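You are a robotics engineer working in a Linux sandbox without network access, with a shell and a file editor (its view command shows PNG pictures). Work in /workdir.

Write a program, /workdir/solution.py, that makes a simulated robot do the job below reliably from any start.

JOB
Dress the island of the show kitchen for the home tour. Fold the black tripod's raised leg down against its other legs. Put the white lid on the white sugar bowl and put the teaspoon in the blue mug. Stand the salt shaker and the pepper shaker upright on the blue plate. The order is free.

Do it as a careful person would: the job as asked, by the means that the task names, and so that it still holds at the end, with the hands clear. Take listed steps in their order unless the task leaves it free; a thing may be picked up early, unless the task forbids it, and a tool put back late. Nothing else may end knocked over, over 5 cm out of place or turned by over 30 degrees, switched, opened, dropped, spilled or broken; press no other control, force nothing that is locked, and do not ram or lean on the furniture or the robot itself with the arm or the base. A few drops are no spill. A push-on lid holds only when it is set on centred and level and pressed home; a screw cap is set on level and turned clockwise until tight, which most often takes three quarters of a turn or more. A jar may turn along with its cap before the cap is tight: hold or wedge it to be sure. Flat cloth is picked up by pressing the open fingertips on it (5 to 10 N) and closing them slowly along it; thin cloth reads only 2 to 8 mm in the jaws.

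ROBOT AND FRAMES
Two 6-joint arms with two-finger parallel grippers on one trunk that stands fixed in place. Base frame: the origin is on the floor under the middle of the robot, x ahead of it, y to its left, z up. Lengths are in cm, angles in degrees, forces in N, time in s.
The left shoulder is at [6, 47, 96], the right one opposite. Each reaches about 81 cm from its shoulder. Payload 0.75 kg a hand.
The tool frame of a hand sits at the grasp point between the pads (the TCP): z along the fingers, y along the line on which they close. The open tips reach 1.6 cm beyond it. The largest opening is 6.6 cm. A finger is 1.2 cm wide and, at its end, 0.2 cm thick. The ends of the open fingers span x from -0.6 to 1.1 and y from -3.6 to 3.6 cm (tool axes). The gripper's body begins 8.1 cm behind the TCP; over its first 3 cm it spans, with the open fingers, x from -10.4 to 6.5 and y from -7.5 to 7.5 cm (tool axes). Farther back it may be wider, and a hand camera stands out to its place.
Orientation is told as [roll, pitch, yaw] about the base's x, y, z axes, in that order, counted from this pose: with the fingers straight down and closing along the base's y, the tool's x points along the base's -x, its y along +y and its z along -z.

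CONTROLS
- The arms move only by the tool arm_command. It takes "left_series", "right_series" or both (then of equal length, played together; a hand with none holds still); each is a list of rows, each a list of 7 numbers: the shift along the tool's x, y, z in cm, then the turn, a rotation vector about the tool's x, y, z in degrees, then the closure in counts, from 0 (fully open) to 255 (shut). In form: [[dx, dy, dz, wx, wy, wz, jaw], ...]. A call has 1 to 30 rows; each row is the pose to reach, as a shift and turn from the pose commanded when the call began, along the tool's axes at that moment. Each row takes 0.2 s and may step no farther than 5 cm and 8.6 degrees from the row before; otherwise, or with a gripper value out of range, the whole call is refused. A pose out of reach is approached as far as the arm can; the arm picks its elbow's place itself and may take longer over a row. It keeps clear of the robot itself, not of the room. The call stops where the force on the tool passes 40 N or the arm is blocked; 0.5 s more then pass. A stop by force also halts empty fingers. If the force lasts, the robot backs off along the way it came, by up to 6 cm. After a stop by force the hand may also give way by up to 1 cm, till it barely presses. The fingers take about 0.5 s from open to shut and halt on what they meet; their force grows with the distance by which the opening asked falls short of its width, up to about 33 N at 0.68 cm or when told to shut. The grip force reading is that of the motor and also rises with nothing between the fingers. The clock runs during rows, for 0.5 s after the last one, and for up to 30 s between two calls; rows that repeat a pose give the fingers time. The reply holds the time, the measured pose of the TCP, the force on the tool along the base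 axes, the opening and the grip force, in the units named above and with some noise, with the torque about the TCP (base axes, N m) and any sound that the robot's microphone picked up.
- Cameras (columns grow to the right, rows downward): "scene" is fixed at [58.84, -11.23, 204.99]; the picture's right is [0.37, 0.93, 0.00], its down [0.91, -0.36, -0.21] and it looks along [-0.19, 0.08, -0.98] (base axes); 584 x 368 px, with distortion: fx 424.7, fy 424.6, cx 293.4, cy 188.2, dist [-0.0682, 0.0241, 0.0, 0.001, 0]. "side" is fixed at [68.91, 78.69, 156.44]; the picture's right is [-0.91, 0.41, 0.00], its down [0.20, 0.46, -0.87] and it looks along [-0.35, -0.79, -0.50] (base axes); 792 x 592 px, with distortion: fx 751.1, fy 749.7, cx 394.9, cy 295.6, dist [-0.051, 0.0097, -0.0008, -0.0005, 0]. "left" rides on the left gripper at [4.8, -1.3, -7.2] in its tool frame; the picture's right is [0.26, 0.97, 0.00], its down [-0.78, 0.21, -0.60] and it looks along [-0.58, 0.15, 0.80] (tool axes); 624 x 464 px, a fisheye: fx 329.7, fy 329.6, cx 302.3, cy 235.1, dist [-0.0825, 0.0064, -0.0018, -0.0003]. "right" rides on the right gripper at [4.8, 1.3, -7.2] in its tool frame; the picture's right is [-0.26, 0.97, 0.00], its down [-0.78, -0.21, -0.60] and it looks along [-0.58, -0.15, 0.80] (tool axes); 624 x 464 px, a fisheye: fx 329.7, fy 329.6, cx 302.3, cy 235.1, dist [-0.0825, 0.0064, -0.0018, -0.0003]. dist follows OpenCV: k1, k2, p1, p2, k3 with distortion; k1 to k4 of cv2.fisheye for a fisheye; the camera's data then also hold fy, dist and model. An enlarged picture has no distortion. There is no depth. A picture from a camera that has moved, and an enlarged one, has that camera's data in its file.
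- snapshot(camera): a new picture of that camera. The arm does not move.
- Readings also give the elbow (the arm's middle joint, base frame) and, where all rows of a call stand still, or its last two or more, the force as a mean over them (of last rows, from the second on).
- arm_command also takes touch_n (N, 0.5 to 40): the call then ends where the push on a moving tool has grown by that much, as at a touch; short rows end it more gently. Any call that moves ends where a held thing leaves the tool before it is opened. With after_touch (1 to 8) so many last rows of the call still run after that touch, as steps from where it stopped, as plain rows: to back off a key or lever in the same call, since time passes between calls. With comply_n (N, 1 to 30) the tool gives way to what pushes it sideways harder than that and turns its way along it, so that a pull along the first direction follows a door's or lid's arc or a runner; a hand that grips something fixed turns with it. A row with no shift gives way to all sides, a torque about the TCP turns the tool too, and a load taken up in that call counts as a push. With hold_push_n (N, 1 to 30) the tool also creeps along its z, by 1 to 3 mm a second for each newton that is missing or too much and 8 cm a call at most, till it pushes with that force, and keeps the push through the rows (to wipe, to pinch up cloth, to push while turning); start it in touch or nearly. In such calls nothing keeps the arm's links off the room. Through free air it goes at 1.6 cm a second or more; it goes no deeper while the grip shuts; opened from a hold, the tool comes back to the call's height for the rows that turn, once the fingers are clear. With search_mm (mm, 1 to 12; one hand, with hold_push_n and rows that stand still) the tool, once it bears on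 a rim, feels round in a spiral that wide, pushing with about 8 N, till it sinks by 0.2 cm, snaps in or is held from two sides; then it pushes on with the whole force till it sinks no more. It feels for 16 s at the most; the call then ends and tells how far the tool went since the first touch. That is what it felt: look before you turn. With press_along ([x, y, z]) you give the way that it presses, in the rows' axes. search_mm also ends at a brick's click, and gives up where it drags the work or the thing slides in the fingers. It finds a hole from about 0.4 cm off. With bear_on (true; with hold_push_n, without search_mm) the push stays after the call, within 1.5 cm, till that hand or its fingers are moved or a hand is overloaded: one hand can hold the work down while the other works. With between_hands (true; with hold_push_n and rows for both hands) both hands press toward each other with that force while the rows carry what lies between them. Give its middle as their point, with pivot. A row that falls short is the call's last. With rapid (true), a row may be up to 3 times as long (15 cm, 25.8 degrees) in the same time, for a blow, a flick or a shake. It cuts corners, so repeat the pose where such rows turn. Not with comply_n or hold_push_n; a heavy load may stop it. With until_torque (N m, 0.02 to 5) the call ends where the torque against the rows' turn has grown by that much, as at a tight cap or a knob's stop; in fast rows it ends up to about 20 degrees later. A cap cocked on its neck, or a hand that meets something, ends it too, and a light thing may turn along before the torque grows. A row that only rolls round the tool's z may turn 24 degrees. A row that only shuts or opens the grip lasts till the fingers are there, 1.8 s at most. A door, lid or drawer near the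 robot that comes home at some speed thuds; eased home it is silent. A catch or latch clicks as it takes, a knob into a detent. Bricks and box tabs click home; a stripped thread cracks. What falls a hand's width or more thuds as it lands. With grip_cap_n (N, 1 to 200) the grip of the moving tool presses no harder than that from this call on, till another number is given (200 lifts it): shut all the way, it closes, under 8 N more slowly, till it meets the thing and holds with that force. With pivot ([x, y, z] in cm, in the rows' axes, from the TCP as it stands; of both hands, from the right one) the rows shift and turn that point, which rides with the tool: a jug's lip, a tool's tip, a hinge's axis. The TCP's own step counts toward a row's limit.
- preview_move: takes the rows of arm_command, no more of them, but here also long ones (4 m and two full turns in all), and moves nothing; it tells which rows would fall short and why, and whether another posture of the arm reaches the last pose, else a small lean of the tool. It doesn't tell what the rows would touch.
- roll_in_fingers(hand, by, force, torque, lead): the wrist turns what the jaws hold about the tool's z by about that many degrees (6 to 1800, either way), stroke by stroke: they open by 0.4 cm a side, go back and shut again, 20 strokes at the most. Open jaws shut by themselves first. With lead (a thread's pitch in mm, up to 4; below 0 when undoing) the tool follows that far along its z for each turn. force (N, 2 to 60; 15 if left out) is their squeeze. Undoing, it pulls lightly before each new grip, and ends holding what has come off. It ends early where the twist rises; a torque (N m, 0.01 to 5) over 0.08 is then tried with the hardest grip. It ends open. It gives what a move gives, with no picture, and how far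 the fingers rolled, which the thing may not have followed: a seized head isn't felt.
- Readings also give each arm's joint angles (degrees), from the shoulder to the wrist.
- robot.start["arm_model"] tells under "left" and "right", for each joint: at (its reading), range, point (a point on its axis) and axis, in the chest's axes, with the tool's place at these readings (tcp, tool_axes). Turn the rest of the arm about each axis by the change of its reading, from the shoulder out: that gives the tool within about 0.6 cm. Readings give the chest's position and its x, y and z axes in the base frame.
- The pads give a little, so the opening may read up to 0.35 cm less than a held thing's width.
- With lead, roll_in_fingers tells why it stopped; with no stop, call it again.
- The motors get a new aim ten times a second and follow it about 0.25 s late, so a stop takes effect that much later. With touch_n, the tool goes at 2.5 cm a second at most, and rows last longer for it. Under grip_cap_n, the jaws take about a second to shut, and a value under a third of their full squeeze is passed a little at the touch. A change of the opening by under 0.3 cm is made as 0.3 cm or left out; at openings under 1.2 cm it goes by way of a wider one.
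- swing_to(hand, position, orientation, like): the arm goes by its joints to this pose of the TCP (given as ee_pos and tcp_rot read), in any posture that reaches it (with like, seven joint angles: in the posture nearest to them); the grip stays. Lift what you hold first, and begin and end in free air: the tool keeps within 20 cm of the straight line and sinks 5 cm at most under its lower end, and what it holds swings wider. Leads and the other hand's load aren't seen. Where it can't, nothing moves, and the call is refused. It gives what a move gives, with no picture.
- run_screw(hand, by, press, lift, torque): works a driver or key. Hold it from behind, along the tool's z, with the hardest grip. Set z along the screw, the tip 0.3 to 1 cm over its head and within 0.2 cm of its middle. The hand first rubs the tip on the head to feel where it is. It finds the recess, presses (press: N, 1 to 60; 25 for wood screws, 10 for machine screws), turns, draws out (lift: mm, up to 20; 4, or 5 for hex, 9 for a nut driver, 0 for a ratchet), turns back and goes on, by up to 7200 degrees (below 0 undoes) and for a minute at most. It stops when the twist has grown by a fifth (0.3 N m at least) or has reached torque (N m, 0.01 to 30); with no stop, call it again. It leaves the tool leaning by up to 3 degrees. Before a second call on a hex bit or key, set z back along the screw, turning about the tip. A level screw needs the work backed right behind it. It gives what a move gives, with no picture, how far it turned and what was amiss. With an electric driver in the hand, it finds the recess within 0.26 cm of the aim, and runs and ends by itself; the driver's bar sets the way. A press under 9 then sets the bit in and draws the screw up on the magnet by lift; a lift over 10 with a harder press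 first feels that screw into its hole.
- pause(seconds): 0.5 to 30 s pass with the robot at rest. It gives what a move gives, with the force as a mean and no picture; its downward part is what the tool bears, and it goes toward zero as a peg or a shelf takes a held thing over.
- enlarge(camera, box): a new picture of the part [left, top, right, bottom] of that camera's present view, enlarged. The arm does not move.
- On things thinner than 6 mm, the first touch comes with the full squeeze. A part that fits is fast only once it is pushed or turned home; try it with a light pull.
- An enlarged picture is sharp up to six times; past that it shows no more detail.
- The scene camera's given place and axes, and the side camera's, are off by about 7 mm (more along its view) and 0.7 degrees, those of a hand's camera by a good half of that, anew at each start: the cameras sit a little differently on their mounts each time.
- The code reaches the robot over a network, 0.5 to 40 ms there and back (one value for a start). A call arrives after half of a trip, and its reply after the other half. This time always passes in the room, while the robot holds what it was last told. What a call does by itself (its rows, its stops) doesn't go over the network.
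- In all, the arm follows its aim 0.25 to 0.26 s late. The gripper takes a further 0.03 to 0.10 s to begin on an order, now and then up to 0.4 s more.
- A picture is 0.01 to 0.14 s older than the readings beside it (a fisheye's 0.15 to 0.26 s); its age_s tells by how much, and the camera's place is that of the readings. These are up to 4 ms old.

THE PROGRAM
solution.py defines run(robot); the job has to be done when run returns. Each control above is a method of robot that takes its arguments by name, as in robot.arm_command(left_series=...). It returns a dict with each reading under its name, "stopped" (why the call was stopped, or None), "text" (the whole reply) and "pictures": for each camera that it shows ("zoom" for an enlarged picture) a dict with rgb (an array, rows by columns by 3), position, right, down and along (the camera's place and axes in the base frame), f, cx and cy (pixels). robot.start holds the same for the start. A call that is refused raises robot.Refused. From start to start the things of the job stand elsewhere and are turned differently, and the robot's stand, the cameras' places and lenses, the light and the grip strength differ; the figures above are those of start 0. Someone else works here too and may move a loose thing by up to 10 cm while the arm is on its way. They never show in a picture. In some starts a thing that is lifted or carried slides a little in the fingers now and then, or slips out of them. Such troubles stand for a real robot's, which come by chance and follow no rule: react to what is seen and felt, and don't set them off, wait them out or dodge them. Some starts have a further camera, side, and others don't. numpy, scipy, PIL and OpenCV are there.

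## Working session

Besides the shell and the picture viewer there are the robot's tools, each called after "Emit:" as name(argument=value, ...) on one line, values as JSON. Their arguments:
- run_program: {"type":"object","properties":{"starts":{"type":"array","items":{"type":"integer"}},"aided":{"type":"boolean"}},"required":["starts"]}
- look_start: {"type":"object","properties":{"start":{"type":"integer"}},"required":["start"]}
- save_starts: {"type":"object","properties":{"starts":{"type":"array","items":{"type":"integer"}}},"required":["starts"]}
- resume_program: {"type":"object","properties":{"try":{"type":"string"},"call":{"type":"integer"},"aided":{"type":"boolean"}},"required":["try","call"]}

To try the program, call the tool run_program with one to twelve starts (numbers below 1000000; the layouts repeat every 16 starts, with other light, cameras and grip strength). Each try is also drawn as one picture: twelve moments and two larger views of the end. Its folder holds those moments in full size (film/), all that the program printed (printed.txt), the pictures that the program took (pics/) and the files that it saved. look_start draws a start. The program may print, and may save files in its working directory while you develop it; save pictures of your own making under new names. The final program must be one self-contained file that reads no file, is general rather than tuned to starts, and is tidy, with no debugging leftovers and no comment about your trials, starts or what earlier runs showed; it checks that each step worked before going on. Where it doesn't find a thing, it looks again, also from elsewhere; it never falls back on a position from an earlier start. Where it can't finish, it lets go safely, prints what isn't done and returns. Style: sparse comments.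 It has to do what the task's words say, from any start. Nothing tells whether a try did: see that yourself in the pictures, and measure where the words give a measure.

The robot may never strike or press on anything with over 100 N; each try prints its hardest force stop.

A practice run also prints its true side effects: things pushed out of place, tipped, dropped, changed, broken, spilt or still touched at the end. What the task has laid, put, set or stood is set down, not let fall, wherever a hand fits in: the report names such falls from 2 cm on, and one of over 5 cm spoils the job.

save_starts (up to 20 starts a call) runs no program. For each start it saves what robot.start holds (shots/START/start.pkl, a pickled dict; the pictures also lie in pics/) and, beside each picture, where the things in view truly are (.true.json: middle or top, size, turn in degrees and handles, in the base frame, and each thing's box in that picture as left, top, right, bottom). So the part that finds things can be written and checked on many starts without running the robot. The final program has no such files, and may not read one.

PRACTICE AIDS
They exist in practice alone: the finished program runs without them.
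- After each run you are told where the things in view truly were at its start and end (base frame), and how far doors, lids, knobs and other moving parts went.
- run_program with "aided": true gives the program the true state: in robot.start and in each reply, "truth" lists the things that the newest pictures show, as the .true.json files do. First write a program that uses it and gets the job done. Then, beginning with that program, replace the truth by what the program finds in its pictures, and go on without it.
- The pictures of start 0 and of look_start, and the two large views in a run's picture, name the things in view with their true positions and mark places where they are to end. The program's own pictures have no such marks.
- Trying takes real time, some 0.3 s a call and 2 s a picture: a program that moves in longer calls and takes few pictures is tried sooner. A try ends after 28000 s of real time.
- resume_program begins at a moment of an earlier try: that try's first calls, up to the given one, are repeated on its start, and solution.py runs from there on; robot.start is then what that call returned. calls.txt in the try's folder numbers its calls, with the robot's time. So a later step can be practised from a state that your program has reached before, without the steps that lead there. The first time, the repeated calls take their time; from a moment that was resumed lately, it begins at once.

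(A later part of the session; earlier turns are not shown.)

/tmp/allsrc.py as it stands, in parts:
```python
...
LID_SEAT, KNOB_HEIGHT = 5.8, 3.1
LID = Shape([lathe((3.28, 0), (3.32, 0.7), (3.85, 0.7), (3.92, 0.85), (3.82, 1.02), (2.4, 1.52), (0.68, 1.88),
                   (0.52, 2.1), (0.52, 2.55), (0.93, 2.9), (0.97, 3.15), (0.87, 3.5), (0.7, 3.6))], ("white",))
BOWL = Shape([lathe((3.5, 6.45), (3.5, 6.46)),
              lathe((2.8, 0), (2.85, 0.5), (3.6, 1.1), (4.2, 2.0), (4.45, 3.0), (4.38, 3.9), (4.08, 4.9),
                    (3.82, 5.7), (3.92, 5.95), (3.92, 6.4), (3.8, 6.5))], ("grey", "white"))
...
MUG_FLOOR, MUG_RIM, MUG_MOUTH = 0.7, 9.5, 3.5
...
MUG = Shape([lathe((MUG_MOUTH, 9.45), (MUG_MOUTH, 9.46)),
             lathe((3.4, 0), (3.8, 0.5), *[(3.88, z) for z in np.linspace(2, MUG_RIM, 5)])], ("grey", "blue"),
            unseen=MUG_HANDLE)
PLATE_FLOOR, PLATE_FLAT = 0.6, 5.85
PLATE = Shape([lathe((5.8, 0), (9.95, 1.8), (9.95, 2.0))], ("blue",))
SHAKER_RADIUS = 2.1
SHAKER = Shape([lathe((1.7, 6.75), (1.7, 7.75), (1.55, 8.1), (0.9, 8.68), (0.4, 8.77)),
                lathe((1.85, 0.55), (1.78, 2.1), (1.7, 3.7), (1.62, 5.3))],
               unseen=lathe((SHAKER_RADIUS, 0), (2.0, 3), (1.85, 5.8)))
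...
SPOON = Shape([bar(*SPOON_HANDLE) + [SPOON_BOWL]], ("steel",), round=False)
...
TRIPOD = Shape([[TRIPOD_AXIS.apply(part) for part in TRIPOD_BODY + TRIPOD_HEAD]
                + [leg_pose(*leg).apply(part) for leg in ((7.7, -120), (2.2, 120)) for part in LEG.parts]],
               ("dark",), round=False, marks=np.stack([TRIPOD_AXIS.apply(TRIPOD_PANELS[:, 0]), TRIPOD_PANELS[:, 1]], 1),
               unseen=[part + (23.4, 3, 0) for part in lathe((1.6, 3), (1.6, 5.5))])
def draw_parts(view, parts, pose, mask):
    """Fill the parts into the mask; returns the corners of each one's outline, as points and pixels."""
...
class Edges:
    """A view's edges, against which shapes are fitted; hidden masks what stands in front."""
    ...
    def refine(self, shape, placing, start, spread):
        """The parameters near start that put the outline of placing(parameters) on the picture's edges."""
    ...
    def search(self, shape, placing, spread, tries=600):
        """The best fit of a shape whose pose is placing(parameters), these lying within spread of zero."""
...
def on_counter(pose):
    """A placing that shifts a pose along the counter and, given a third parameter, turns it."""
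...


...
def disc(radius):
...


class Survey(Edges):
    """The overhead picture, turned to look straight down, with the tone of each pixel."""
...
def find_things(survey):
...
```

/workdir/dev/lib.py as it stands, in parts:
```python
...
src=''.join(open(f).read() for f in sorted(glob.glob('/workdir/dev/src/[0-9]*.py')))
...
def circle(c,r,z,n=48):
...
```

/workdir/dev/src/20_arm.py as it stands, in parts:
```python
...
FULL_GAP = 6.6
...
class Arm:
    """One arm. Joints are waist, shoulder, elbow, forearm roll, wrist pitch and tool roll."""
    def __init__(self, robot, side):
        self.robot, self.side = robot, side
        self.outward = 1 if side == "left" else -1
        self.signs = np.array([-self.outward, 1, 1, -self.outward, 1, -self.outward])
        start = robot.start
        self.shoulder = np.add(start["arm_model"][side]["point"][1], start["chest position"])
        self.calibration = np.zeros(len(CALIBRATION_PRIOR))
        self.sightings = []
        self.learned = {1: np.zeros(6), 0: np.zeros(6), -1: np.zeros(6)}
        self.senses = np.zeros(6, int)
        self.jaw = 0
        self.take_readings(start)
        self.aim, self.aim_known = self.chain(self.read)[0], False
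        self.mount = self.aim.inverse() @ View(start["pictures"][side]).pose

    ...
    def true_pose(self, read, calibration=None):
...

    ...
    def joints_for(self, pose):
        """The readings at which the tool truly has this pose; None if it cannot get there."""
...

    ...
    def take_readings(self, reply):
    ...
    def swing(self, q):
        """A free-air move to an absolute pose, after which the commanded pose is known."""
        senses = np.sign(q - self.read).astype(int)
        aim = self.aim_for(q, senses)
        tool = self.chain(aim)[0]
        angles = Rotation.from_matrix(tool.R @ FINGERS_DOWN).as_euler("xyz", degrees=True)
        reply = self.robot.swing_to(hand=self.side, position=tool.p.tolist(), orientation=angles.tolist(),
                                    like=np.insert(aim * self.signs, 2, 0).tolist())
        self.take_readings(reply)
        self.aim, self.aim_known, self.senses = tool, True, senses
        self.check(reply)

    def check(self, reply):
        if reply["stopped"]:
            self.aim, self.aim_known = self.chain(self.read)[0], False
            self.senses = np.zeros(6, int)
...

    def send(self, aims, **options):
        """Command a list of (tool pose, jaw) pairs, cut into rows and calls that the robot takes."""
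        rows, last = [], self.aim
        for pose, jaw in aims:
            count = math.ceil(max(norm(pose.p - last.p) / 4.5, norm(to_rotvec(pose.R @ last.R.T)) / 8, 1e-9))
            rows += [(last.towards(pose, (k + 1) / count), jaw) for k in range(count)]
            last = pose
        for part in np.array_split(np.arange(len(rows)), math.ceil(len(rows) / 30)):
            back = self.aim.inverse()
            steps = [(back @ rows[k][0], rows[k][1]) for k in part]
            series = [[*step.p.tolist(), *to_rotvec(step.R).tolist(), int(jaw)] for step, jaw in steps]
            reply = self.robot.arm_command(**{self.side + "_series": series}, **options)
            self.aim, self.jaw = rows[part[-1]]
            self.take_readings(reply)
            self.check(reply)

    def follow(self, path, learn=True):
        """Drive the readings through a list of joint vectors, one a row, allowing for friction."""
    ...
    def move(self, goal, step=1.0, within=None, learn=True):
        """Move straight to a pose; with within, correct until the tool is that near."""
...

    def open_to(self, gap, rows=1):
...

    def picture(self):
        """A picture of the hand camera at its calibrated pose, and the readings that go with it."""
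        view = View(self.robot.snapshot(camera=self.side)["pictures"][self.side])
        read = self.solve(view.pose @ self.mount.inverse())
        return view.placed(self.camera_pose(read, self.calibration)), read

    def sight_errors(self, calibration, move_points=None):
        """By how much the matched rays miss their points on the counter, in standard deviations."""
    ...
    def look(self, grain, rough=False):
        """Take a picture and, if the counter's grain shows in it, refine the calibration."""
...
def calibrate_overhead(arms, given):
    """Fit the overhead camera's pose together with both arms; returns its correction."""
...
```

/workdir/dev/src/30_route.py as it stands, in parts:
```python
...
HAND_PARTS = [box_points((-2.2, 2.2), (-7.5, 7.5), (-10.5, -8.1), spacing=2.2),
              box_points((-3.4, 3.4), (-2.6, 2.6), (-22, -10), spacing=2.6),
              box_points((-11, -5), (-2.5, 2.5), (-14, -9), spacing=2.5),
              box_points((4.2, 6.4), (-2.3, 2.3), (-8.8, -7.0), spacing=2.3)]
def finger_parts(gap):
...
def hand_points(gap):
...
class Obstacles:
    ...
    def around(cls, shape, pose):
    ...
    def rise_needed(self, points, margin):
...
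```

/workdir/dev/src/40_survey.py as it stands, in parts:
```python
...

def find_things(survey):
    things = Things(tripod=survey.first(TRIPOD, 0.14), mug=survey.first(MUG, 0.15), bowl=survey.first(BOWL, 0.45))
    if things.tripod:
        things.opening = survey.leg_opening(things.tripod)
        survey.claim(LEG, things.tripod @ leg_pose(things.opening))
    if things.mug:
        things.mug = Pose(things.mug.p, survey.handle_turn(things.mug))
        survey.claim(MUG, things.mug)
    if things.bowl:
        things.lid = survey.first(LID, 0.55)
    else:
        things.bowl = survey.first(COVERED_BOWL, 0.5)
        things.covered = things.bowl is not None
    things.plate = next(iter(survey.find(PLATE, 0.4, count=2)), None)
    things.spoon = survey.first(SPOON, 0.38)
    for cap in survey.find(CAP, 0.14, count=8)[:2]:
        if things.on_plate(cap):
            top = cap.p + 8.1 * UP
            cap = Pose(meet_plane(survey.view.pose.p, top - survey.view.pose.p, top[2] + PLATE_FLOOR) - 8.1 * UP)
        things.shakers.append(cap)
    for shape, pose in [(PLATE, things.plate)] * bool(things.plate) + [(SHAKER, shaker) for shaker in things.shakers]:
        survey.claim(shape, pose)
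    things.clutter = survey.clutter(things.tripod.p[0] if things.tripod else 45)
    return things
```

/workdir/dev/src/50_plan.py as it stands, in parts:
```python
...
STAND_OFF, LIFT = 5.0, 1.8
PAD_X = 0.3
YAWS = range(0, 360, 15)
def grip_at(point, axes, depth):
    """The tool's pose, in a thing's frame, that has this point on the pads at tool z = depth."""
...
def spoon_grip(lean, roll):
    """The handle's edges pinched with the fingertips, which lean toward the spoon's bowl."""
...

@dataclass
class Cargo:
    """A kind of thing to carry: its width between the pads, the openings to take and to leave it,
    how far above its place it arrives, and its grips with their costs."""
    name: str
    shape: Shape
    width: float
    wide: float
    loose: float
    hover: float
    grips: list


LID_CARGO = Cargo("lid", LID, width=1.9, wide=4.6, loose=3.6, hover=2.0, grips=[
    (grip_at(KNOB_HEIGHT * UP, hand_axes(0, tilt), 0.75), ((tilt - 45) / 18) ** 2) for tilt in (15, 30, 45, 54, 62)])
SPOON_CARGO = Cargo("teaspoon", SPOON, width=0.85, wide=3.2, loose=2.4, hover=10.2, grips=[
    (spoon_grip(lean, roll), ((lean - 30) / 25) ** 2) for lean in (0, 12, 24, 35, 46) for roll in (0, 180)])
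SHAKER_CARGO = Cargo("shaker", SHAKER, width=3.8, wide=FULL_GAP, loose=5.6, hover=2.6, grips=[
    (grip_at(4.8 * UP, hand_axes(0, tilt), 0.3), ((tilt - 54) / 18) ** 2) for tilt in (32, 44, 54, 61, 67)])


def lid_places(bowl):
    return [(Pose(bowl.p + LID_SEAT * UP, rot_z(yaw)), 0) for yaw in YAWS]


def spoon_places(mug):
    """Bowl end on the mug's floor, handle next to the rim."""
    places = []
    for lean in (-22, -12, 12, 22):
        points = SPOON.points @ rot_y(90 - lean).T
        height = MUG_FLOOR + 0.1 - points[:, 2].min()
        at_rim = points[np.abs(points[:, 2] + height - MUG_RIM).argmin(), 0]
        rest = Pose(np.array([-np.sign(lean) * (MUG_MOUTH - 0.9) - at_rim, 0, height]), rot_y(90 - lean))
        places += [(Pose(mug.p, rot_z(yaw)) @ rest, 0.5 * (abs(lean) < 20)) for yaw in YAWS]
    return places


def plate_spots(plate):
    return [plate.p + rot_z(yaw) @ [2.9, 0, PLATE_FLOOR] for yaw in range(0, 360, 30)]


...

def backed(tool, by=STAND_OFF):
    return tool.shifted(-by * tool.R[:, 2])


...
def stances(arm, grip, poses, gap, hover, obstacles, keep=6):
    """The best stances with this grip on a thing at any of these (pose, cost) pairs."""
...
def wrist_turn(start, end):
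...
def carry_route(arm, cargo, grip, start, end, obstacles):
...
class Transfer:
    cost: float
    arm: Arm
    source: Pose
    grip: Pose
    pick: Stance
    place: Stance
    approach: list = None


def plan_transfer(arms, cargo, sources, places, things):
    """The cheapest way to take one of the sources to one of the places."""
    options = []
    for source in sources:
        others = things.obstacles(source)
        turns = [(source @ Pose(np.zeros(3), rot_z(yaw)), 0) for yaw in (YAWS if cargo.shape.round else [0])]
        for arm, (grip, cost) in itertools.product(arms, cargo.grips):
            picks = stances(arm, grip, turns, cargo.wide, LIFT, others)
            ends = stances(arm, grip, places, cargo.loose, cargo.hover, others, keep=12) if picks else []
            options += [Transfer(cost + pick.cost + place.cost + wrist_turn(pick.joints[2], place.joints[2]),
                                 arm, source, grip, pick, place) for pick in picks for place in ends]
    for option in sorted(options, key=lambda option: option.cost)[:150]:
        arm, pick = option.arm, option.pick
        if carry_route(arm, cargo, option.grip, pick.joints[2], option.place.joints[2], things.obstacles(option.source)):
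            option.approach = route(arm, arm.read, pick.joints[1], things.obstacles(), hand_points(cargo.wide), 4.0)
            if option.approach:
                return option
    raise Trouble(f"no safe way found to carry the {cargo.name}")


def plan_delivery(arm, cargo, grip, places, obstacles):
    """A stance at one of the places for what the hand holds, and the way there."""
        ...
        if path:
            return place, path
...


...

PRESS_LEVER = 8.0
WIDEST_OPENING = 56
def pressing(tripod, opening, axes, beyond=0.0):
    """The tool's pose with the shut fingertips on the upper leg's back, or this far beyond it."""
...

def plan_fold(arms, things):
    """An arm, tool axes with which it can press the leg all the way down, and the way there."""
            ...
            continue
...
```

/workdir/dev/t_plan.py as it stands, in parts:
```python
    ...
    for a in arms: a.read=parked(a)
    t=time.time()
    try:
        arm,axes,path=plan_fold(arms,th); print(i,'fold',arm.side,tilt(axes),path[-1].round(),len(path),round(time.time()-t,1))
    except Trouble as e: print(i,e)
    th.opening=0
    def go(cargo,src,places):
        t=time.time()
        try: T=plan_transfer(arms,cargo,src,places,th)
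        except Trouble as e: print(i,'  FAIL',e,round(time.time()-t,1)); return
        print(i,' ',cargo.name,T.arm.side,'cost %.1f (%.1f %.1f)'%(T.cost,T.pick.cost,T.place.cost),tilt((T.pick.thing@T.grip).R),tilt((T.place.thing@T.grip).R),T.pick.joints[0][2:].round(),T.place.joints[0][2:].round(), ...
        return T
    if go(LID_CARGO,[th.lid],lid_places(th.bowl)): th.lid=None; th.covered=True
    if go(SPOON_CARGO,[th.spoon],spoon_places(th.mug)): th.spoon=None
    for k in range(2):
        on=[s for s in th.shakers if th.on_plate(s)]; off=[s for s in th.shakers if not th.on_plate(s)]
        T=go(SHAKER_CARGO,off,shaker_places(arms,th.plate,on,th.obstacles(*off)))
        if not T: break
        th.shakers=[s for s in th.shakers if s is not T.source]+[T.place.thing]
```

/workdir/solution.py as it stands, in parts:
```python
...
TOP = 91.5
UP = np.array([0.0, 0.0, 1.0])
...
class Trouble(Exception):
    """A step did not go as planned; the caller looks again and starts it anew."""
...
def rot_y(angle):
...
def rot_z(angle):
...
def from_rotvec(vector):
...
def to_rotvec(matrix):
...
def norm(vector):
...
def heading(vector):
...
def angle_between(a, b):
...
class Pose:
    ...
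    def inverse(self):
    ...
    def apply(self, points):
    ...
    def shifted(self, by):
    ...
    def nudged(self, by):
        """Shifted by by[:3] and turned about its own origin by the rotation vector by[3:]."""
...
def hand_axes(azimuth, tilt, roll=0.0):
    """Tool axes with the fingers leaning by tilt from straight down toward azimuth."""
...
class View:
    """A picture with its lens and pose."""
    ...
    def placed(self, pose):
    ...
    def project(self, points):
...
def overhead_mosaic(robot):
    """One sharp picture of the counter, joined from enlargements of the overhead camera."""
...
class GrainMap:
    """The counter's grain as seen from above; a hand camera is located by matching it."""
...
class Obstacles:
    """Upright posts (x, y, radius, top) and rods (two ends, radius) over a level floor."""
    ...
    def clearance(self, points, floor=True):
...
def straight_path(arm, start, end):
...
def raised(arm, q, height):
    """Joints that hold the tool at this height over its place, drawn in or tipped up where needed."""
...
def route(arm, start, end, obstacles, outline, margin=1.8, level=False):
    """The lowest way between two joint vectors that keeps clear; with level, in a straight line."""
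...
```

View /workdir/dev/m.png

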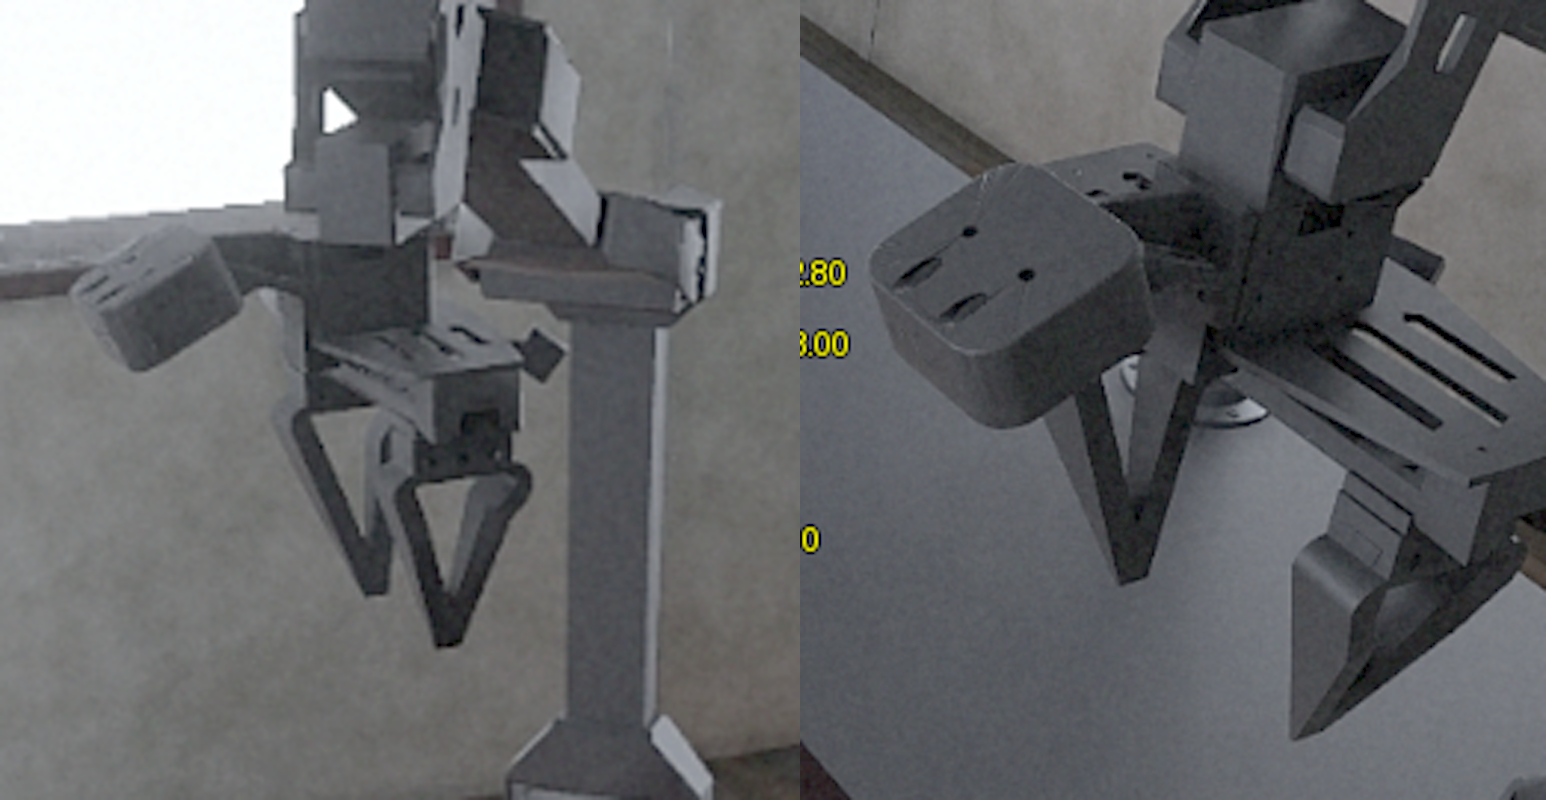

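```bash
cd /workdir && python - <<'E'
p='dev/src/50_plan.py'; s=open(p).read()
a=s.index("@dataclass\nclass Cargo"); b=s.index("def backed(")
s=s[:a]+'''@dataclass
class Cargo:
    """A kind of thing to carry: its width between the pads, the openings to take and to leave it,
    and its grips with their costs."""
    name: str
    shape: Shape
    width: float
    wide: float
    loose: float
    grips: list


LID_CARGO = Cargo("lid", LID, width=1.9, wide=4.6, loose=3.6, grips=[
    (grip_at(KNOB_HEIGHT * UP, hand_axes(0, tilt), 0.75), ((tilt - 45) / 18) ** 2) for tilt in (15, 30, 45, 54, 62)])
SPOON_CARGO = Cargo("teaspoon", SPOON, width=0.85, wide=3.2, loose=2.4, grips=[
    (spoon_grip(lean, roll), ((lean - 30) / 45) ** 2) for lean in (-35, -20, 0, 24, 35, 46) for roll in (0, 180)])
SHAKER_CARGO = Cargo("shaker", SHAKER, width=3.8, wide=FULL_GAP, loose=5.6, grips=[
    (grip_at(4.8 * UP, hand_axes(0, tilt), 0.3), ((tilt - 54) / 18) ** 2) for tilt in (32, 44, 54, 61, 67)])


@dataclass
class Goal:
    """Where a thing may go, as (pose, cost) pairs; how far above that it arrives; what it goes onto."""
    places: list
    hover: float = LIFT
    holder: str = None


def upright_places(spot, cost=0.0):
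    return [(Pose(spot, rot_z(yaw)), cost) for yaw in YAWS]


def on_bowl(arms, things):
    return Goal(upright_places(things.bowl.p + LID_SEAT * UP), 2.0, "bowl")


def in_mug(arms, things):
    """Bowl end on the mug's floor, handle leaning toward the rim."""
    places = []
    for lean in (-22, -12, 12, 22):
        points = SPOON.points @ rot_y(90 - lean).T
        height = MUG_FLOOR + 0.1 - points[:, 2].min()
        at_rim = points[np.abs(points[:, 2] + height - MUG_RIM).argmin(), 0]
        rest = Pose(np.array([-np.sign(lean) * (MUG_MOUTH - 1.5) - at_rim, 0, height]), rot_y(90 - lean))
        places += [(Pose(things.mug.p, rot_z(yaw)) @ rest, 0.5 * (abs(lean) < 20)) for yaw in YAWS]
    return Goal(places, 10.4, "mug")


def on_plate(arms, things):
    """Clear of a shaker that is on the plate already, or else leaving room for the second one opposite."""
    spots = [things.plate.p + rot_z(yaw) @ [2.9, 0, PLATE_FLOOR] for yaw in range(0, 360, 30)]
    standing = [shaker for shaker in things.shakers if things.on_plate(shaker)]
    places = []
    for spot, opposite in zip(spots, np.roll(spots, len(spots) // 2, 0)):
        if not standing:
            taken = things.obstacles(*things.shakers) + Obstacles.around(SHAKER, Pose(spot))
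            later = [cost + stance.cost for arm, (grip, cost) in itertools.product(arms, SHAKER_CARGO.grips[1:])
                     for stance in stances(arm, grip, upright_places(opposite), SHAKER_CARGO.loose, 0, taken, keep=1)]
            places += upright_places(spot, min(later, default=50))
        elif min(norm((spot - other.p)[:2]) for other in standing) > 2 * SHAKER_RADIUS + 0.9:
            places += upright_places(spot)
    return Goal(places, 2.6, "plate")


def free_places(cargo, source, things):
    """Poses on the bare counter round where a thing was found, no nearer to the edge than it was."""
    obstacles, outline = things.obstacles(source), cargo.shape.points[::7]
    edge = min(source.apply(outline)[:, 0].min(), things.mug.p[0] - 10 if things.mug else np.inf)
    places = []
    for x, y in itertools.product((0, 4, 9), range(-12, 13, 4)):
        for yaw in range(0, 360, 30):
            pose = Pose(np.r_[source.p[:2] + (x, y), TOP], rot_z(heading(source.R[:, 0]) + yaw))
            points = pose.apply(outline)
            if points[:, 0].min() > edge - 0.3 and obstacles.clearance(points, floor=False) > 1.5:
                places.append((pose, math.hypot(x, y) / 12))
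    return places


'''+s[b:]
a=s.index("def plan_transfer"); b=s.index("PRESS_LEVER =")
s=s[:a]+'''def picks_of(arm, cargo, grip, source, obstacles, keep=6):
    turns = [(source @ Pose(np.zeros(3), rot_z(yaw)), 0) for yaw in (YAWS if cargo.shape.round else [0])]
    return stances(arm, grip, turns, cargo.wide, LIFT, obstacles, keep)


def plan_transfer(arms, cargo, sources, goal, things):
    """The cheapest way to take one of the sources to the goal, or None."""
    options = []
    for source in sources:
        others = things.obstacles(source)
        for arm, (grip, cost) in itertools.product(arms, cargo.grips):
            picks = picks_of(arm, cargo, grip, source, others)
            ends = stances(arm, grip, goal.places, cargo.loose, goal.hover, others, keep=12) if picks else []
            options += [Transfer(cost + pick.cost + place.cost + wrist_turn(pick.joints[2], place.joints[2]),
                                 arm, source, grip, pick, place, goal) for pick in picks for place in ends]
    for option in sorted(options, key=lambda option: option.cost)[:150]:
        arm, pick, others = option.arm, option.pick, things.obstacles(option.source)
        if carry_route(arm, cargo, option.grip, pick.joints[2], option.place.joints[2], others):
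            option.approach = route(arm, arm.read, pick.joints[1], things.obstacles(), hand_points(cargo.wide), 4.0)
            if option.approach:
                return option
    return None


def plan_staging(arms, cargo, source, goal, things):
    """A way to lay a thing elsewhere on the counter, from where it is easy to take it to the goal."""
    others = things.obstacles(source)
    finishes = [(arm, grip, cost + end.cost) for arm, (grip, cost) in itertools.product(arms, cargo.grips)
                for end in stances(arm, grip, goal.places, cargo.loose, goal.hover, others, keep=1)]
    places = []
    for pose, cost in free_places(cargo, source, things):
        onward = [rest + pick.cost for arm, grip, rest in finishes
                  for pick in stances(arm, grip, [(pose, 0)], cargo.wide, LIFT, others)]
        if onward:
            places.append((pose, cost + min(onward)))
    return plan_transfer(arms, cargo, [source], Goal(places), things)


def plan_delivery(arm, cargo, grip, goal, obstacles):
    """A stance at the goal for what the hand holds, and the way there."""
    ends = stances(arm, grip, goal.places, cargo.loose, goal.hover, obstacles, keep=25)
    for place in sorted(ends, key=lambda place: place.cost + wrist_turn(arm.read, place.joints[2])):
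        path = carry_route(arm, cargo, grip, arm.read, place.joints[2], obstacles)
        if path:
            return place, path
    raise Trouble(f"no safe way found to set the {cargo.name} down")


'''+s[b:]
s=s.replace("    place: Stance\n    approach","    place: Stance\n    goal: Goal\n    approach")
open(p,'w').write(s)

p='dev/src/20_arm.py'; s=open(p).read()
s=s.replace('''        reply = self.robot.swing_to(hand=self.side, position=tool.p.tolist(), orientation=angles.tolist(),
                                    like=np.insert(aim * self.signs, 2, 0).tolist())
        self.take_readings(reply)
        self.aim, self.aim_known, self.senses = tool, True, senses
        self.check(reply)

    def check(self, reply):
        if reply["stopped"]:
''','''        self.command(self.robot.swing_to, hand=self.side, position=tool.p.tolist(), orientation=angles.tolist(),
                     like=np.insert(aim * self.signs, 2, 0).tolist())
        self.aim, self.aim_known, self.senses = tool, True, senses

    def command(self, control, **arguments):
        try:
            reply = control(**arguments)
        except self.robot.Refused as refusal:
            raise Trouble(f"the {self.side} arm refused: {refusal}") from refusal
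        self.take_readings(reply)
        if reply["stopped"]:
''')
s=s.replace('''    def send(self, aims, **options):''','''    def send(self, aims):''')
s=s.replace('''            reply = self.robot.arm_command(**{self.side + "_series": series}, **options)
            self.aim, self.jaw = rows[part[-1]]
            self.take_readings(reply)
            self.check(reply)
''','''            self.jaw = rows[part[-1]][1]
            self.command(self.robot.arm_command, **{self.side + "_series": series})
            self.aim = rows[part[-1]][0]
''')
open(p,'w').write(s)
E
cat > dev/src/60_job.py <<'E'


# ---------------------------------------------------------------- the job

# Tool position (left arm; mirrored for the right), turn from the arm's own direction, tilt and roll.
CALIBRATION_VIEWS = [(42, 25, 114, 0, 0, 0), (35, 35, 115, 30, 50, 0), (50, 35, 114, 75, 50, 0),
                     (35, 20, 114, 90, 40, -165), (35, 35, 115, 45, 50, -150), (55, 20, 115, 0, 50, 150),
                     (35, 35, 115, -45, 40, 150), (40, 5, 114, -30, 50, 0)]
OVER_EVERYTHING = Obstacles(floor=TOP + 17.5)
OVER_THE_THINGS = Obstacles(floor=TOP + 10)
HOLDERS = {"bowl": (BOWL, 0.45), "mug": (MUG, 0.15), "plate": (PLATE, 0.4)}
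FOLDED = 6
AWKWARD = 14


def parked(arm):
    return arm.joints_for(Pose(np.array([23, arm.outward * 64, 118.0]), hand_axes(arm.outward * 45, 0)))


def hidden_by(view, *bodies, margin=5):
    """A mask of what these (parts, pose) pairs cover in a view."""
    mask = np.zeros(view.rgb.shape[:2], np.uint8)
    for parts, pose in bodies:
        draw_parts(view, parts, pose, mask)
    return cv2.dilate(mask, disc(margin))


def slipped(held, x):
    """A held thing's pose in the tool's frame after sliding in x, z and y and turning about y, x and z."""
    dx, dz, about_y, dy, about_x, about_z = np.r_[x, np.zeros(6 - len(x))]
    pad = np.array([PAD_X, 0, 0.8])
    return Pose(pad + (dx, dy, dz), from_rotvec([about_x, about_y, about_z])) @ held.shifted(-pad)


class Job:
    def __init__(self, robot):
        self.robot = robot
        self.arms = [Arm(robot, side) for side in ("left", "right")]
        self.scene = View(robot.start["pictures"]["scene"])
        self.grain = self.things = self.obstacles = None
        self.spoon_given = False

    def calibrate(self):
        for arm in self.arms:
            arm.swing(parked(arm))
        mosaic = overhead_mosaic(self.robot)
        grain, hand = GrainMap(mosaic), hand_points(FULL_GAP)
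        for arm in self.arms:
            for x, y, z, turn, tilt, roll in CALIBRATION_VIEWS:
                place = np.array([x, y * arm.outward, z], float)
                azimuth = heading(place - arm.shoulder) - turn * arm.outward
                q = arm.joints_for(Pose(place, hand_axes(azimuth, tilt, roll * arm.outward)))
                path = q is not None and route(arm, arm.read, q, OVER_EVERYTHING, hand)
                if path:
                    arm.follow(path)
                    arm.look(grain, rough=True)
            self.park(arm, OVER_EVERYTHING)
        self.scene.pose = mosaic.pose.nudged(calibrate_overhead(self.arms, mosaic.pose))
        self.grain = GrainMap(mosaic.placed(self.scene.pose))

    def rise(self, arm, obstacles, outline):
        """Lift the hand till it is over the obstacles' floor."""
        needed = Obstacles(floor=obstacles.floor).rise_needed(arm.pose.apply(outline), 1.0)
        for share in (1, 0.6, 0.3):
            q = raised(arm, arm.read, share * needed)
            path = q is not None and straight_path(arm, arm.read, q)
            if path and needed > 0.5:
                return arm.follow(path)

    def park(self, arm, obstacles):
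        if norm(arm.pose.p - arm.true_pose(parked(arm)).p) > 3:
            hand = hand_points(round(arm.gap, 1))
            self.rise(arm, obstacles, hand)
            path = route(arm, arm.read, parked(arm), obstacles, hand)
            if path:
                arm.follow(path)
            else:
                self.rise(arm, OVER_EVERYTHING, hand)
        if not arm.aim_known or norm(arm.pose.p - arm.true_pose(parked(arm)).p) > 3:
            arm.swing(parked(arm))

    def overview(self):
        return Survey(overhead_mosaic(self.robot).placed(self.scene.pose))

    def survey(self):
        for arm in self.arms:
            self.park(arm, self.obstacles + OVER_THE_THINGS if self.obstacles else OVER_EVERYTHING)
        self.things = find_things(self.overview())
        self.obstacles = self.things.obstacles()

    def glance(self, arm, point, *held):
        """The edges in an enlarged overhead picture round a point, without the hand and what it holds."""
        size = np.array(self.scene.rgb.shape[1::-1])
        span = size * 0.07 * self.scene.focal[0] / (self.scene.pose.p[2] - TOP)
        corner = np.clip(self.scene.project(point) - span / 2, 0, size - 1 - span)
        picture = self.robot.enlarge(camera="scene", box=np.r_[corner, corner + span].tolist())["pictures"]["zoom"]
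        view = View(picture).placed(self.scene.pose)
        return Edges(view, hidden_by(view, (HAND_PARTS + finger_parts(arm.gap), arm.pose), *held))

    def close_up(self, arm):
        view = arm.look(self.grain)
        return Edges(view, hidden_by(view, (finger_parts(arm.gap), arm.pose)))

    @staticmethod
    def confirm(edges, name, shape, pose, least):
        """The pose of a thing that should still be about where it was found."""
        spread = [0.6, 0.6] if shape.round and pose.R[2, 2] > 0.9 else [0.6, 0.6, 5]
        x, score = edges.search(shape, on_counter(pose), spread)
        if score < least or (np.abs(x) > 1.5 * np.array(spread)).any():
            raise Trouble(f"the {name} is not where it was")
        return on_counter(pose)(x)

    def in_hand(self, arm, cargo, held):
        """The held thing's pose in the tool's frame."""
        if not 0.5 * cargo.width - 0.2 < arm.gap < cargo.width + 0.6:
            raise Trouble(f"the {cargo.name} is not between the fingers")
        edges, tool = self.close_up(arm), arm.pose

        def placing(x):
            return tool @ slipped(held, x)

        x, _ = edges.search(cargo.shape, placing, [0.9, 0.9, 12])
        x = edges.refine(cargo.shape, placing, np.r_[x, 0, 0, 0], [2, 2, 30, 0.4, 6, 6])
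        return slipped(held, x) if edges.score(cargo.shape, placing(x)) > 0.2 else held

    def fold_leg(self):
        arm, axes, path = plan_fold(self.arms, self.things)
        arm.open_to(0)
        arm.follow(path)
        hub = self.things.tripod.apply([6, 0, 3])
        tripod = self.confirm(self.glance(arm, hub), "tripod", TRIPOD, self.things.tripod, 0.2)
        widest = min(self.things.opening + 8, WIDEST_OPENING)
        arm.move(pressing(tripod, widest, axes), within=0.2)
        arc = [arm.joints_for(pressing(tripod, opening, axes)) for opening in np.linspace(widest, 0, 24)]
        if any(q is None for q in arc):
            raise Trouble("the tripod's leg is out of reach")
        arm.follow(arc, learn=False)
        arm.move(pressing(tripod, 0, axes, beyond=0.5), step=0.3, learn=False)
        arm.move(backed(pressing(tripod, 15, axes), 2), learn=False)

    def take(self, cargo, plan):
        """Grasp and lift; returns the thing's pose in the tool's frame."""
        arm, thing = plan.arm, plan.pick.thing
        arm.open_to(cargo.wide)
        arm.follow(plan.approach)
        thing = self.confirm(self.close_up(arm), cargo.name, cargo.shape, thing, 0.2)
        arm.move(backed(thing @ plan.grip, 1.2), within=0.15)
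        thing = self.confirm(self.close_up(arm), cargo.name, cargo.shape, thing, 0.2)
        arm.move(thing @ plan.grip, step=0.4, within=0.12)
        arm.open_to(cargo.width + 0.3, rows=4)
        arm.open_to(0, rows=4)
        if abs(arm.gap - cargo.width + 0.15) > 0.45:
            raise Trouble(f"the fingers missed the {cargo.name}")
        held = arm.pose.inverse() @ thing
        self.obstacles = self.things.obstacles(plan.source)
        arm.move(arm.pose.shifted(LIFT * UP), step=0.6)
        return held

    def set_down(self, arm, cargo, held, place, hover):
        """Lower a held thing from above its place and let go of it there."""
        for _ in range(4):
            arm.move((place @ held.inverse()).shifted(min(hover, 1.2) * UP), within=0.06)
            held = self.in_hand(arm, cargo, held)
            arm.move((place @ held.inverse()).shifted(1.1 * UP), within=0.06)
            arm.move((place @ held.inverse()).shifted(-0.1 * UP), step=0.25, learn=False)
            held = self.in_hand(arm, cargo, held)
            if abs((arm.pose @ held).p[2] - place.p[2]) < 0.3:
                break
        else:
            raise Trouble(f"the {cargo.name} does not come to rest")
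        arm.open_to(cargo.width + 0.4, rows=3)
        arm.open_to(cargo.loose, rows=2)
        self.obstacles += Obstacles.around(cargo.shape, place)
        arm.move(backed(arm.pose), step=0.8)

    def carry(self, cargo, sources, aim):
        goal = aim(self.arms, self.things)
        plan = plan_transfer(self.arms, cargo, sources, goal, self.things)
        if plan is None or plan.cost > AWKWARD:
            staged = plan_staging(self.arms, cargo, sources[0], goal, self.things)
            plan = staged if staged and (plan is None or staged.cost < plan.cost - 3) else plan
        if plan is None:
            raise Trouble(f"no safe way found to carry the {cargo.name}")
        arm, goal = plan.arm, plan.goal
        held = self.in_hand(arm, cargo, self.take(cargo, plan))
        place, path = plan_delivery(arm, cargo, held.inverse(), goal, self.obstacles)
        arm.follow(path)
        held, place = self.in_hand(arm, cargo, held), place.thing
        if goal.holder:
            before = getattr(self.things, goal.holder)
            edges = self.glance(arm, before.p, (cargo.shape.parts, arm.pose @ held))
            place = place.shifted(self.confirm(edges, goal.holder, HOLDERS[goal.holder][0], before, 0.2).p - before.p)
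        arm.move((place @ held.inverse()).shifted(goal.hover * UP), within=0.3)
        self.set_down(arm, cargo, held, place, goal.hover)
        self.spoon_given |= goal.holder == "mug"

    def open_steps(self):
        things, steps = self.things, {}
        loose = [shaker for shaker in things.shakers if not things.on_plate(shaker)]
        if things.tripod and things.opening > FOLDED:
            steps["leg"] = self.fold_leg
        if things.lid and things.bowl:
            steps["lid"] = lambda: self.carry(LID_CARGO, [things.lid], on_bowl)
        if things.spoon and things.mug:
            steps["spoon"] = lambda: self.carry(SPOON_CARGO, [things.spoon], in_mug)
        if loose and things.plate:
            steps["shakers"] = lambda: self.carry(SHAKER_CARGO, loose, on_plate)
        return steps

    def run(self):
        self.calibrate()
        tries = dict.fromkeys(("leg", "lid", "spoon", "shakers"), 0)
        for _ in range(9):
            self.survey()
            steps = {name: step for name, step in self.open_steps().items() if tries[name] < (1 if name == "leg" else 3)}
            if not steps:
                break
            name = next(iter(steps))
            tries[name] += 1
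            try:
                steps[name]()
            except Trouble as trouble:
                print(trouble)
                for arm in self.arms:
                    if norm(arm.pose.p - arm.true_pose(parked(arm)).p) > 3:
                        arm.open_to(min(arm.gap + 2, FULL_GAP))
                        arm.move(backed(arm.pose, 3))


def run(robot):
    Job(robot).run()
E
cat > dev/t_log.py <<'E'


# ---- development logging (not part of the final program)
import pickle as _pk, time as _tm, traceback as _tb
np.set_printoptions(precision=2, suppress=True, linewidth=200)
_LOG = {"n": 0, "t0": _tm.time(), "rec": [], "clock": 0}
def _log(*a):
    with open("log.txt", "a") as f: print("%4d/%4d" % (_tm.time() - _LOG["t0"], _LOG["clock"]), *a, file=f)
def _wrap(owner, name, after):
    get = (lambda: globals()[name]) if owner is None else (lambda: owner.__dict__[name])
    raw = get(); static = isinstance(raw, staticmethod); fn = raw.__func__ if static else raw
    def w(*a, **k):
        try: r = fn(*a, **k)
        except Trouble as e:
            if not getattr(e, "seen", 0): _log("TROUBLE in", name, e); e.seen = 1
            raise
        after(r, *a, **k); return r
    if owner is None: globals()[name] = w
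    else: setattr(owner, name, staticmethod(w) if static else w)
def _name(shape): return next((k for k, v in globals().items() if v is shape), "?")
def _tr(r, arm, reply):
    _LOG["clock"] = reply.get("clock", 0); arm.force = np.array(reply[arm.side + "_contact_force"]); arm.gf = reply[arm.side + "_grasp_force"]
_wrap(Arm, "take_readings", _tr)
_wrap(Arm, "command", lambda *a, **k: None)
_wrap(Arm, "line", lambda *a, **k: None)
_wrap(Arm, "follow", lambda r, arm, path, learn=True: _log("   follow", arm.side[0], len(path), "at", arm.pose.p, "err", (arm.pose.p - arm.true_pose(path[-1]).p), "q", arm.read.round().astype(int), "F", arm.force.round().astype(int), "gap", arm.gap))
_wrap(Arm, "open_to", lambda r, arm, gap, rows=1: _log("   jaw", round(gap, 2), "->", arm.gap, arm.gf))
def _shot(edges, shape, pose, tag):
    _LOG["n"] += 1; v = edges.view
    im = np.ascontiguousarray(v.rgb[..., ::-1]); im = (255 * (im / 255.) ** .75).astype(np.uint8)
    cv2.drawContours(im, cv2.findContours(edges.hidden, cv2.RETR_LIST, cv2.CHAIN_APPROX_NONE)[0], -1, (255, 128, 0), 1)
    for p in v.project(pose.apply(edges.outline(shape, pose)[0][::3])): cv2.circle(im, (int(round(p[0])), int(round(p[1]))), 1, (0, 0, 255), -1)
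    cv2.putText(im, "%d %s" % (_LOG["n"], tag), (5, 20), 0, .6, (0, 255, 0), 2)
    cv2.imwrite("v%02d.jpg" % _LOG["n"], im)
    _pk.dump(dict(view=v.__dict__ | {"pose": (v.pose.p, v.pose.R)}, hidden=np.packbits(edges.hidden), shape=_name(shape), pose=(pose.p, pose.R), tag=tag), open("v%02d.pkl" % _LOG["n"], "wb"))
    return _LOG["n"]
def _search(r, edges, shape, placing, spread, tries=600):
    if not isinstance(edges, Survey):
        _LOG["last"] = edges; pose = placing(r[0])
        _log("  search #%d" % _shot(edges, shape, pose, "%s %.2f" % (_name(shape), r[1])), _name(shape), r[0], "score %.2f" % r[1], "pts", len(edges.outline(shape, pose)[0]), "at", pose.p)
_wrap(Edges, "search", _search)
def _held(r, job, arm, cargo, held):
    w = arm.pose @ r
    _log("  in_hand", "shift", r.apply(held.inverse().apply([.3, 0, .8])) - [.3, 0, .8], "turn", to_rotvec(r.R @ held.R.T), "score %.2f" % _LOG["last"].score(cargo.shape, w), "world", w.p, "z", w.R[:, 2], "gap", arm.gap)
_wrap(Job, "in_hand", _held)
_wrap(Job, "confirm", lambda *a, **k: None)
def _things(r, survey):
    _LOG["n"] += 1
    cv2.imwrite("s%02d.jpg" % _LOG["n"], survey.view.rgb[..., ::-1], [1, 95])
    _pk.dump(survey.view.__dict__ | {"pose": (survey.view.pose.p, survey.view.pose.R), "rgb": None}, open("s%02d.pkl" % _LOG["n"], "wb"))
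    _log("SURVEY #%d" % _LOG["n"], {k: (v.p[:2].round(2).tolist() if isinstance(v, Pose) else [s.p.round(2).tolist() for s in v] if isinstance(v, list) else v) for k, v in r.__dict__.items() if k != "clutter"})
_wrap(None, "find_things", _things)
_wrap(None, "plan_transfer", lambda r, arms, cargo, src, goal, th: _log("PLAN", cargo.name, goal.holder, r and (r.arm.side, round(r.cost, 1), round(angle_between((r.pick.thing @ r.grip).R[:, 2], -UP)))))
_wrap(None, "plan_delivery", lambda r, *a: _log("DELIVER", r[0].thing.p, round(r[0].cost, 1), len(r[1])))
_wrap(None, "plan_fold", lambda r, *a: _log("FOLD", r[0].side))
_wrap(Job, "calibrate", lambda r, job: _log("CALIBRATED", [len(a.sightings) for a in job.arms], [round(a.sight_errors(a.calibration).std(), 2) for a in job.arms]))
_run = run
def run(robot):
    try: _run(robot)
    except Exception: _log(_tb.format_exc()); print(_tb.format_exc()[-600:])
    _log("END")
E
cat > dev/build.sh <<'E'
#!/bin/bash
cd /workdir; cat dev/src/[0-9]*.py "$@" > solution.py; python -c "import solution"
E
chmod +x dev/build.sh; dev/build.sh dev/t_log.py
python - <<'E'
p='/workdir/dev/t_plan.py'; s=open(p).read()
a=s.index("    t=time.time()\n    try:\n        arm,axes"); 
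s=s[:a]+'''    th.opening=0
    def go(cargo,src,aim):
        t=time.time(); goal=aim(arms,th)
        T=plan_transfer(arms,cargo,src,goal,th)
        if T is None or T.cost>14:
            S=plan_staging(arms,cargo,src[0],goal,th); print(i,'  staging',T and T.cost,S and (round(S.cost,1),S.place.thing.p-src[0].p,heading(S.place.thing.R[:,0])-heading(src[0].R[:,0]),tilt((S.pick.thing@S.grip).R)),round(time.time()-t,1))
            if S is None: return
            th.spoon=S.place.thing; T=plan_transfer(arms,cargo,[th.spoon],goal,th)
        if T is None: print(i,'FAIL'); return
        print(i,' ',cargo.name,T.arm.side,'cost %.1f (%.1f %.1f)'%(T.cost,T.pick.cost,T.place.cost),tilt((T.pick.thing@T.grip).R),tilt((T.place.thing@T.grip).R),T.pick.joints[0][2:].round(),T.place.joints[0][2:].round(),round(time.time()-t,1),flush=True)
        return T
    th.lid=None; th.covered=True
    go(SPOON_CARGO,[th.spoon],in_mug)
'''
open(p,'w').write(s)
E
python dev/t_plan.py 0 > /tmp/o0 2>&1 & sleep 1; python dev/t_plan.py 1 > /tmp/o1 2>&1; wait; cat /tmp/o0 /tmp/o1
```

```text
0   teaspoon right cost 4.2 (0.1 3.6) 46 32 [116. -49.  74. 124.] [ 93.  19.  55. 138.] 2.0
2   teaspoon right cost 4.2 (0.0 3.7) 35 67 [112.   4.  27.  -6.] [ 86. -61.  95. -70.] 0.7
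4   teaspoon right cost 4.1 (0.1 3.7) 46 32 [ 87. -38.  95. 132.] [ 84.  23.  62. 132.] 1.4
6   teaspoon right cost 4.1 (0.1 3.7) 46 32 [101. -40.  85. 125.] [103.  25.  55. 122.] 1.6
8   staging None (np.float64(5.5), array([0., 0., 0.]), 30.0, 20) 3.5
8   teaspoon right cost 4.0 (0.0 3.7) 46 32 [100. -34.  92. 134.] [ 92.  23.  57. 136.] 4.5
10   staging None (np.float64(5.9), array([ 0., -8.,  0.]), -60.000000000000014, 20) 3.0
10   teaspoon right cost 4.3 (0.1 3.6) 46 32 [ 128.   58.   59. -116.] [  84.  -23.   61. -132.] 4.0
12   teaspoon right cost 4.5 (0.0 3.8) 35 67 [126.  31.  28. -48.] [ 81. -71.  76. -74.] 1.4
14   teaspoon right cost 4.0 (0.0 3.6) 46 32 [ 120.   37.   84. -132.] [ 100.  -23.   54. -135.] 1.3
1   teaspoon right cost 4.1 (0.1 3.7) 46 32 [ 94. -40.  90. 125.] [112.  26.  58. 127.] 2.6
3   teaspoon right cost 9.2 (4.3 4.6) 24 54 [ 58. -10. 103. 148.] [88. 56. 87. 70.] 1.3
5   teaspoon right cost 4.2 (0.0 3.6) 46 56 [113. -28.  91. 141.] [ 92.  53. 100.  58.] 1.4
7   staging None (np.float64(6.5), array([ 4., -8.,  0.]), 90.0, 20) 4.7
7   teaspoon right cost 4.2 (0.1 3.7) 46 32 [ 91. -46.  71. 112.] [ 85.  27.  58. 131.] 6.6
9   teaspoon right cost 4.8 (0.5 3.8) 35 67 [145.  22.  24. -32.] [ 89. -66.  83. -71.] 1.3
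11   teaspoon right cost 4.3 (0.1 3.7) 46 32 [109. -59.  48.  98.] [ 84.  25.  62. 124.] 1.2
13   teaspoon right cost 4.4 (0.2 3.8) 35 67 [150.  -1.  25.  -4.] [103. -65.  95. -60.] 0.9
15   teaspoon right cost 4.4 (0.2 3.6) 46 32 [129. -66.  33.  95.] [110.  23.  53. 133.] 1.5
```

Emit:
run_program(starts=[5])

```text
start 5: the program ran to its end; ended at 938 s after 400 calls; force stops 1, the hardest at 40 N; side effects: side plate was pushed out of place; picture: runs/012_start5/film.png
truly, at the start (base frame, cm): third tripod leg middle [33.1, -12.3, 102.1], turned to 45.0 degrees (shut 0.0, open 52.0); sugar bowl lid middle [40.0, -25.0, 93.3], turned -48.0 degrees; sugar bowl middle [64.6, -24.6, 94.7], turned 42.0 degrees; teaspoon middle [33.2, -43.2, 92.2], turned -97.0 degrees; mug blue top [44.2, -45.1, 92.2], turned -109.0 degrees; pepper shaker middle [36.0, 4.7, 95.9], turned -12.0 degrees; side plate top [62.2, 18.5, 92.1], turned 176.0 degrees; salt shaker middle [42.2, 33.5, 95.9], turned -130.0 degrees; second tripod leg middle [30.8, -12.8, 92.8], turned to 2.2 degrees (shut 0.0, open 52.0); first tripod leg middle [30.4, -8.5, 93.0], turned to 7.7 degrees (shut 0.0, open 52.0); phone tripod middle [49.1, -9.0, 94.8], turned 97.0 degrees; tripod extension middle [54.0, -8.5, 95.1], slid to 0.0 (shut 0.0, open 15.0); mug middle [43.6, -46.8, 96.2], turned -109.0 degrees; tripod thumb screw middle [62.7, -4.6, 95.6], turned to 0.0 degrees (shut 0.0, open 120.0); phone clamp jaw middle [66.3, -7.0, 99.1], slid to -0.0 (shut 0.0, open 2.8)
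truly, at the end (base frame, cm): third tripod leg middle [30.5, -11.6, 95.3], turned to -0.0 degrees (shut 0.0, open 52.0); sugar bowl lid middle [64.7, -24.6, 99.1], turned -31.0 degrees; sugar bowl middle [64.6, -24.6, 94.7], turned 42.0 degrees; teaspoon middle [44.1, -46.2, 97.8], turned 92.0 degrees; mug blue top [44.2, -45.1, 92.2], turned -109.0 degrees; pepper shaker middle [77.5, 25.3, 96.5], turned -26.0 degrees; side plate top [74.3, 23.8, 92.1], turned 172.0 degrees; salt shaker middle [71.4, 25.3, 96.5], turned 158.0 degrees; mug middle [43.6, -46.8, 96.2], turned -109.0 degrees; dial middle [57.5, -60.0, 96.3], turned to 0.0 degrees (shut 0.0, open 355.0); price card middle [57.5, -76.0, 96.2], turned -93.0 degrees; kitchen timer middle [57.5, -60.0, 93.2], turned -90.0 degrees
truly, parts that move: third tripod leg turns from 0 (shut) to 52 (open) degrees: 45 at the start, -0 to 45 on the way, -0 at the end; second tripod leg turns from 0 (shut) to 52 (open) degrees: 2.2 at the start, 1.2 to 2.2 on the way, 1.2 at the end; first tripod leg turns from 0 (shut) to 52 (open) degrees: 7.7 at the start, 7.5 to 7.7 on the way, 7.5 at the end; tripod extension slides from 0 (shut) to 150 (open) mm: 0 at the start, 0 to 0.1 on the way, 0.1 at the end; tripod thumb screw turns from 0 (shut) to 120 (open) degrees: 0 at the start, 0 to 0 on the way, 0 at the end; phone clamp jaw slides from 0 (shut) to 28 (open) mm: -0 at the start, -0 to -0 on the way, -0 at the end; dial turns from 0 (shut) to 355 (open) degrees: 0 at the start, 0 to 0 on the way, 0 at the end; tripod head turns from 0 (shut) to 85 (open) degrees: 85 at the start, 85 to 85 on the way, 85 at the end
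no safe way found to set the teaspoon down
no safe way found to set the teaspoon down
the right arm stopped: stopped in row 4 (right hand): the force on the tool passed its limit at 40 N (the readings are from after the stop); the commanded pose is now the measured one
the plate is not where it was
the left arm cannot move straight there
```

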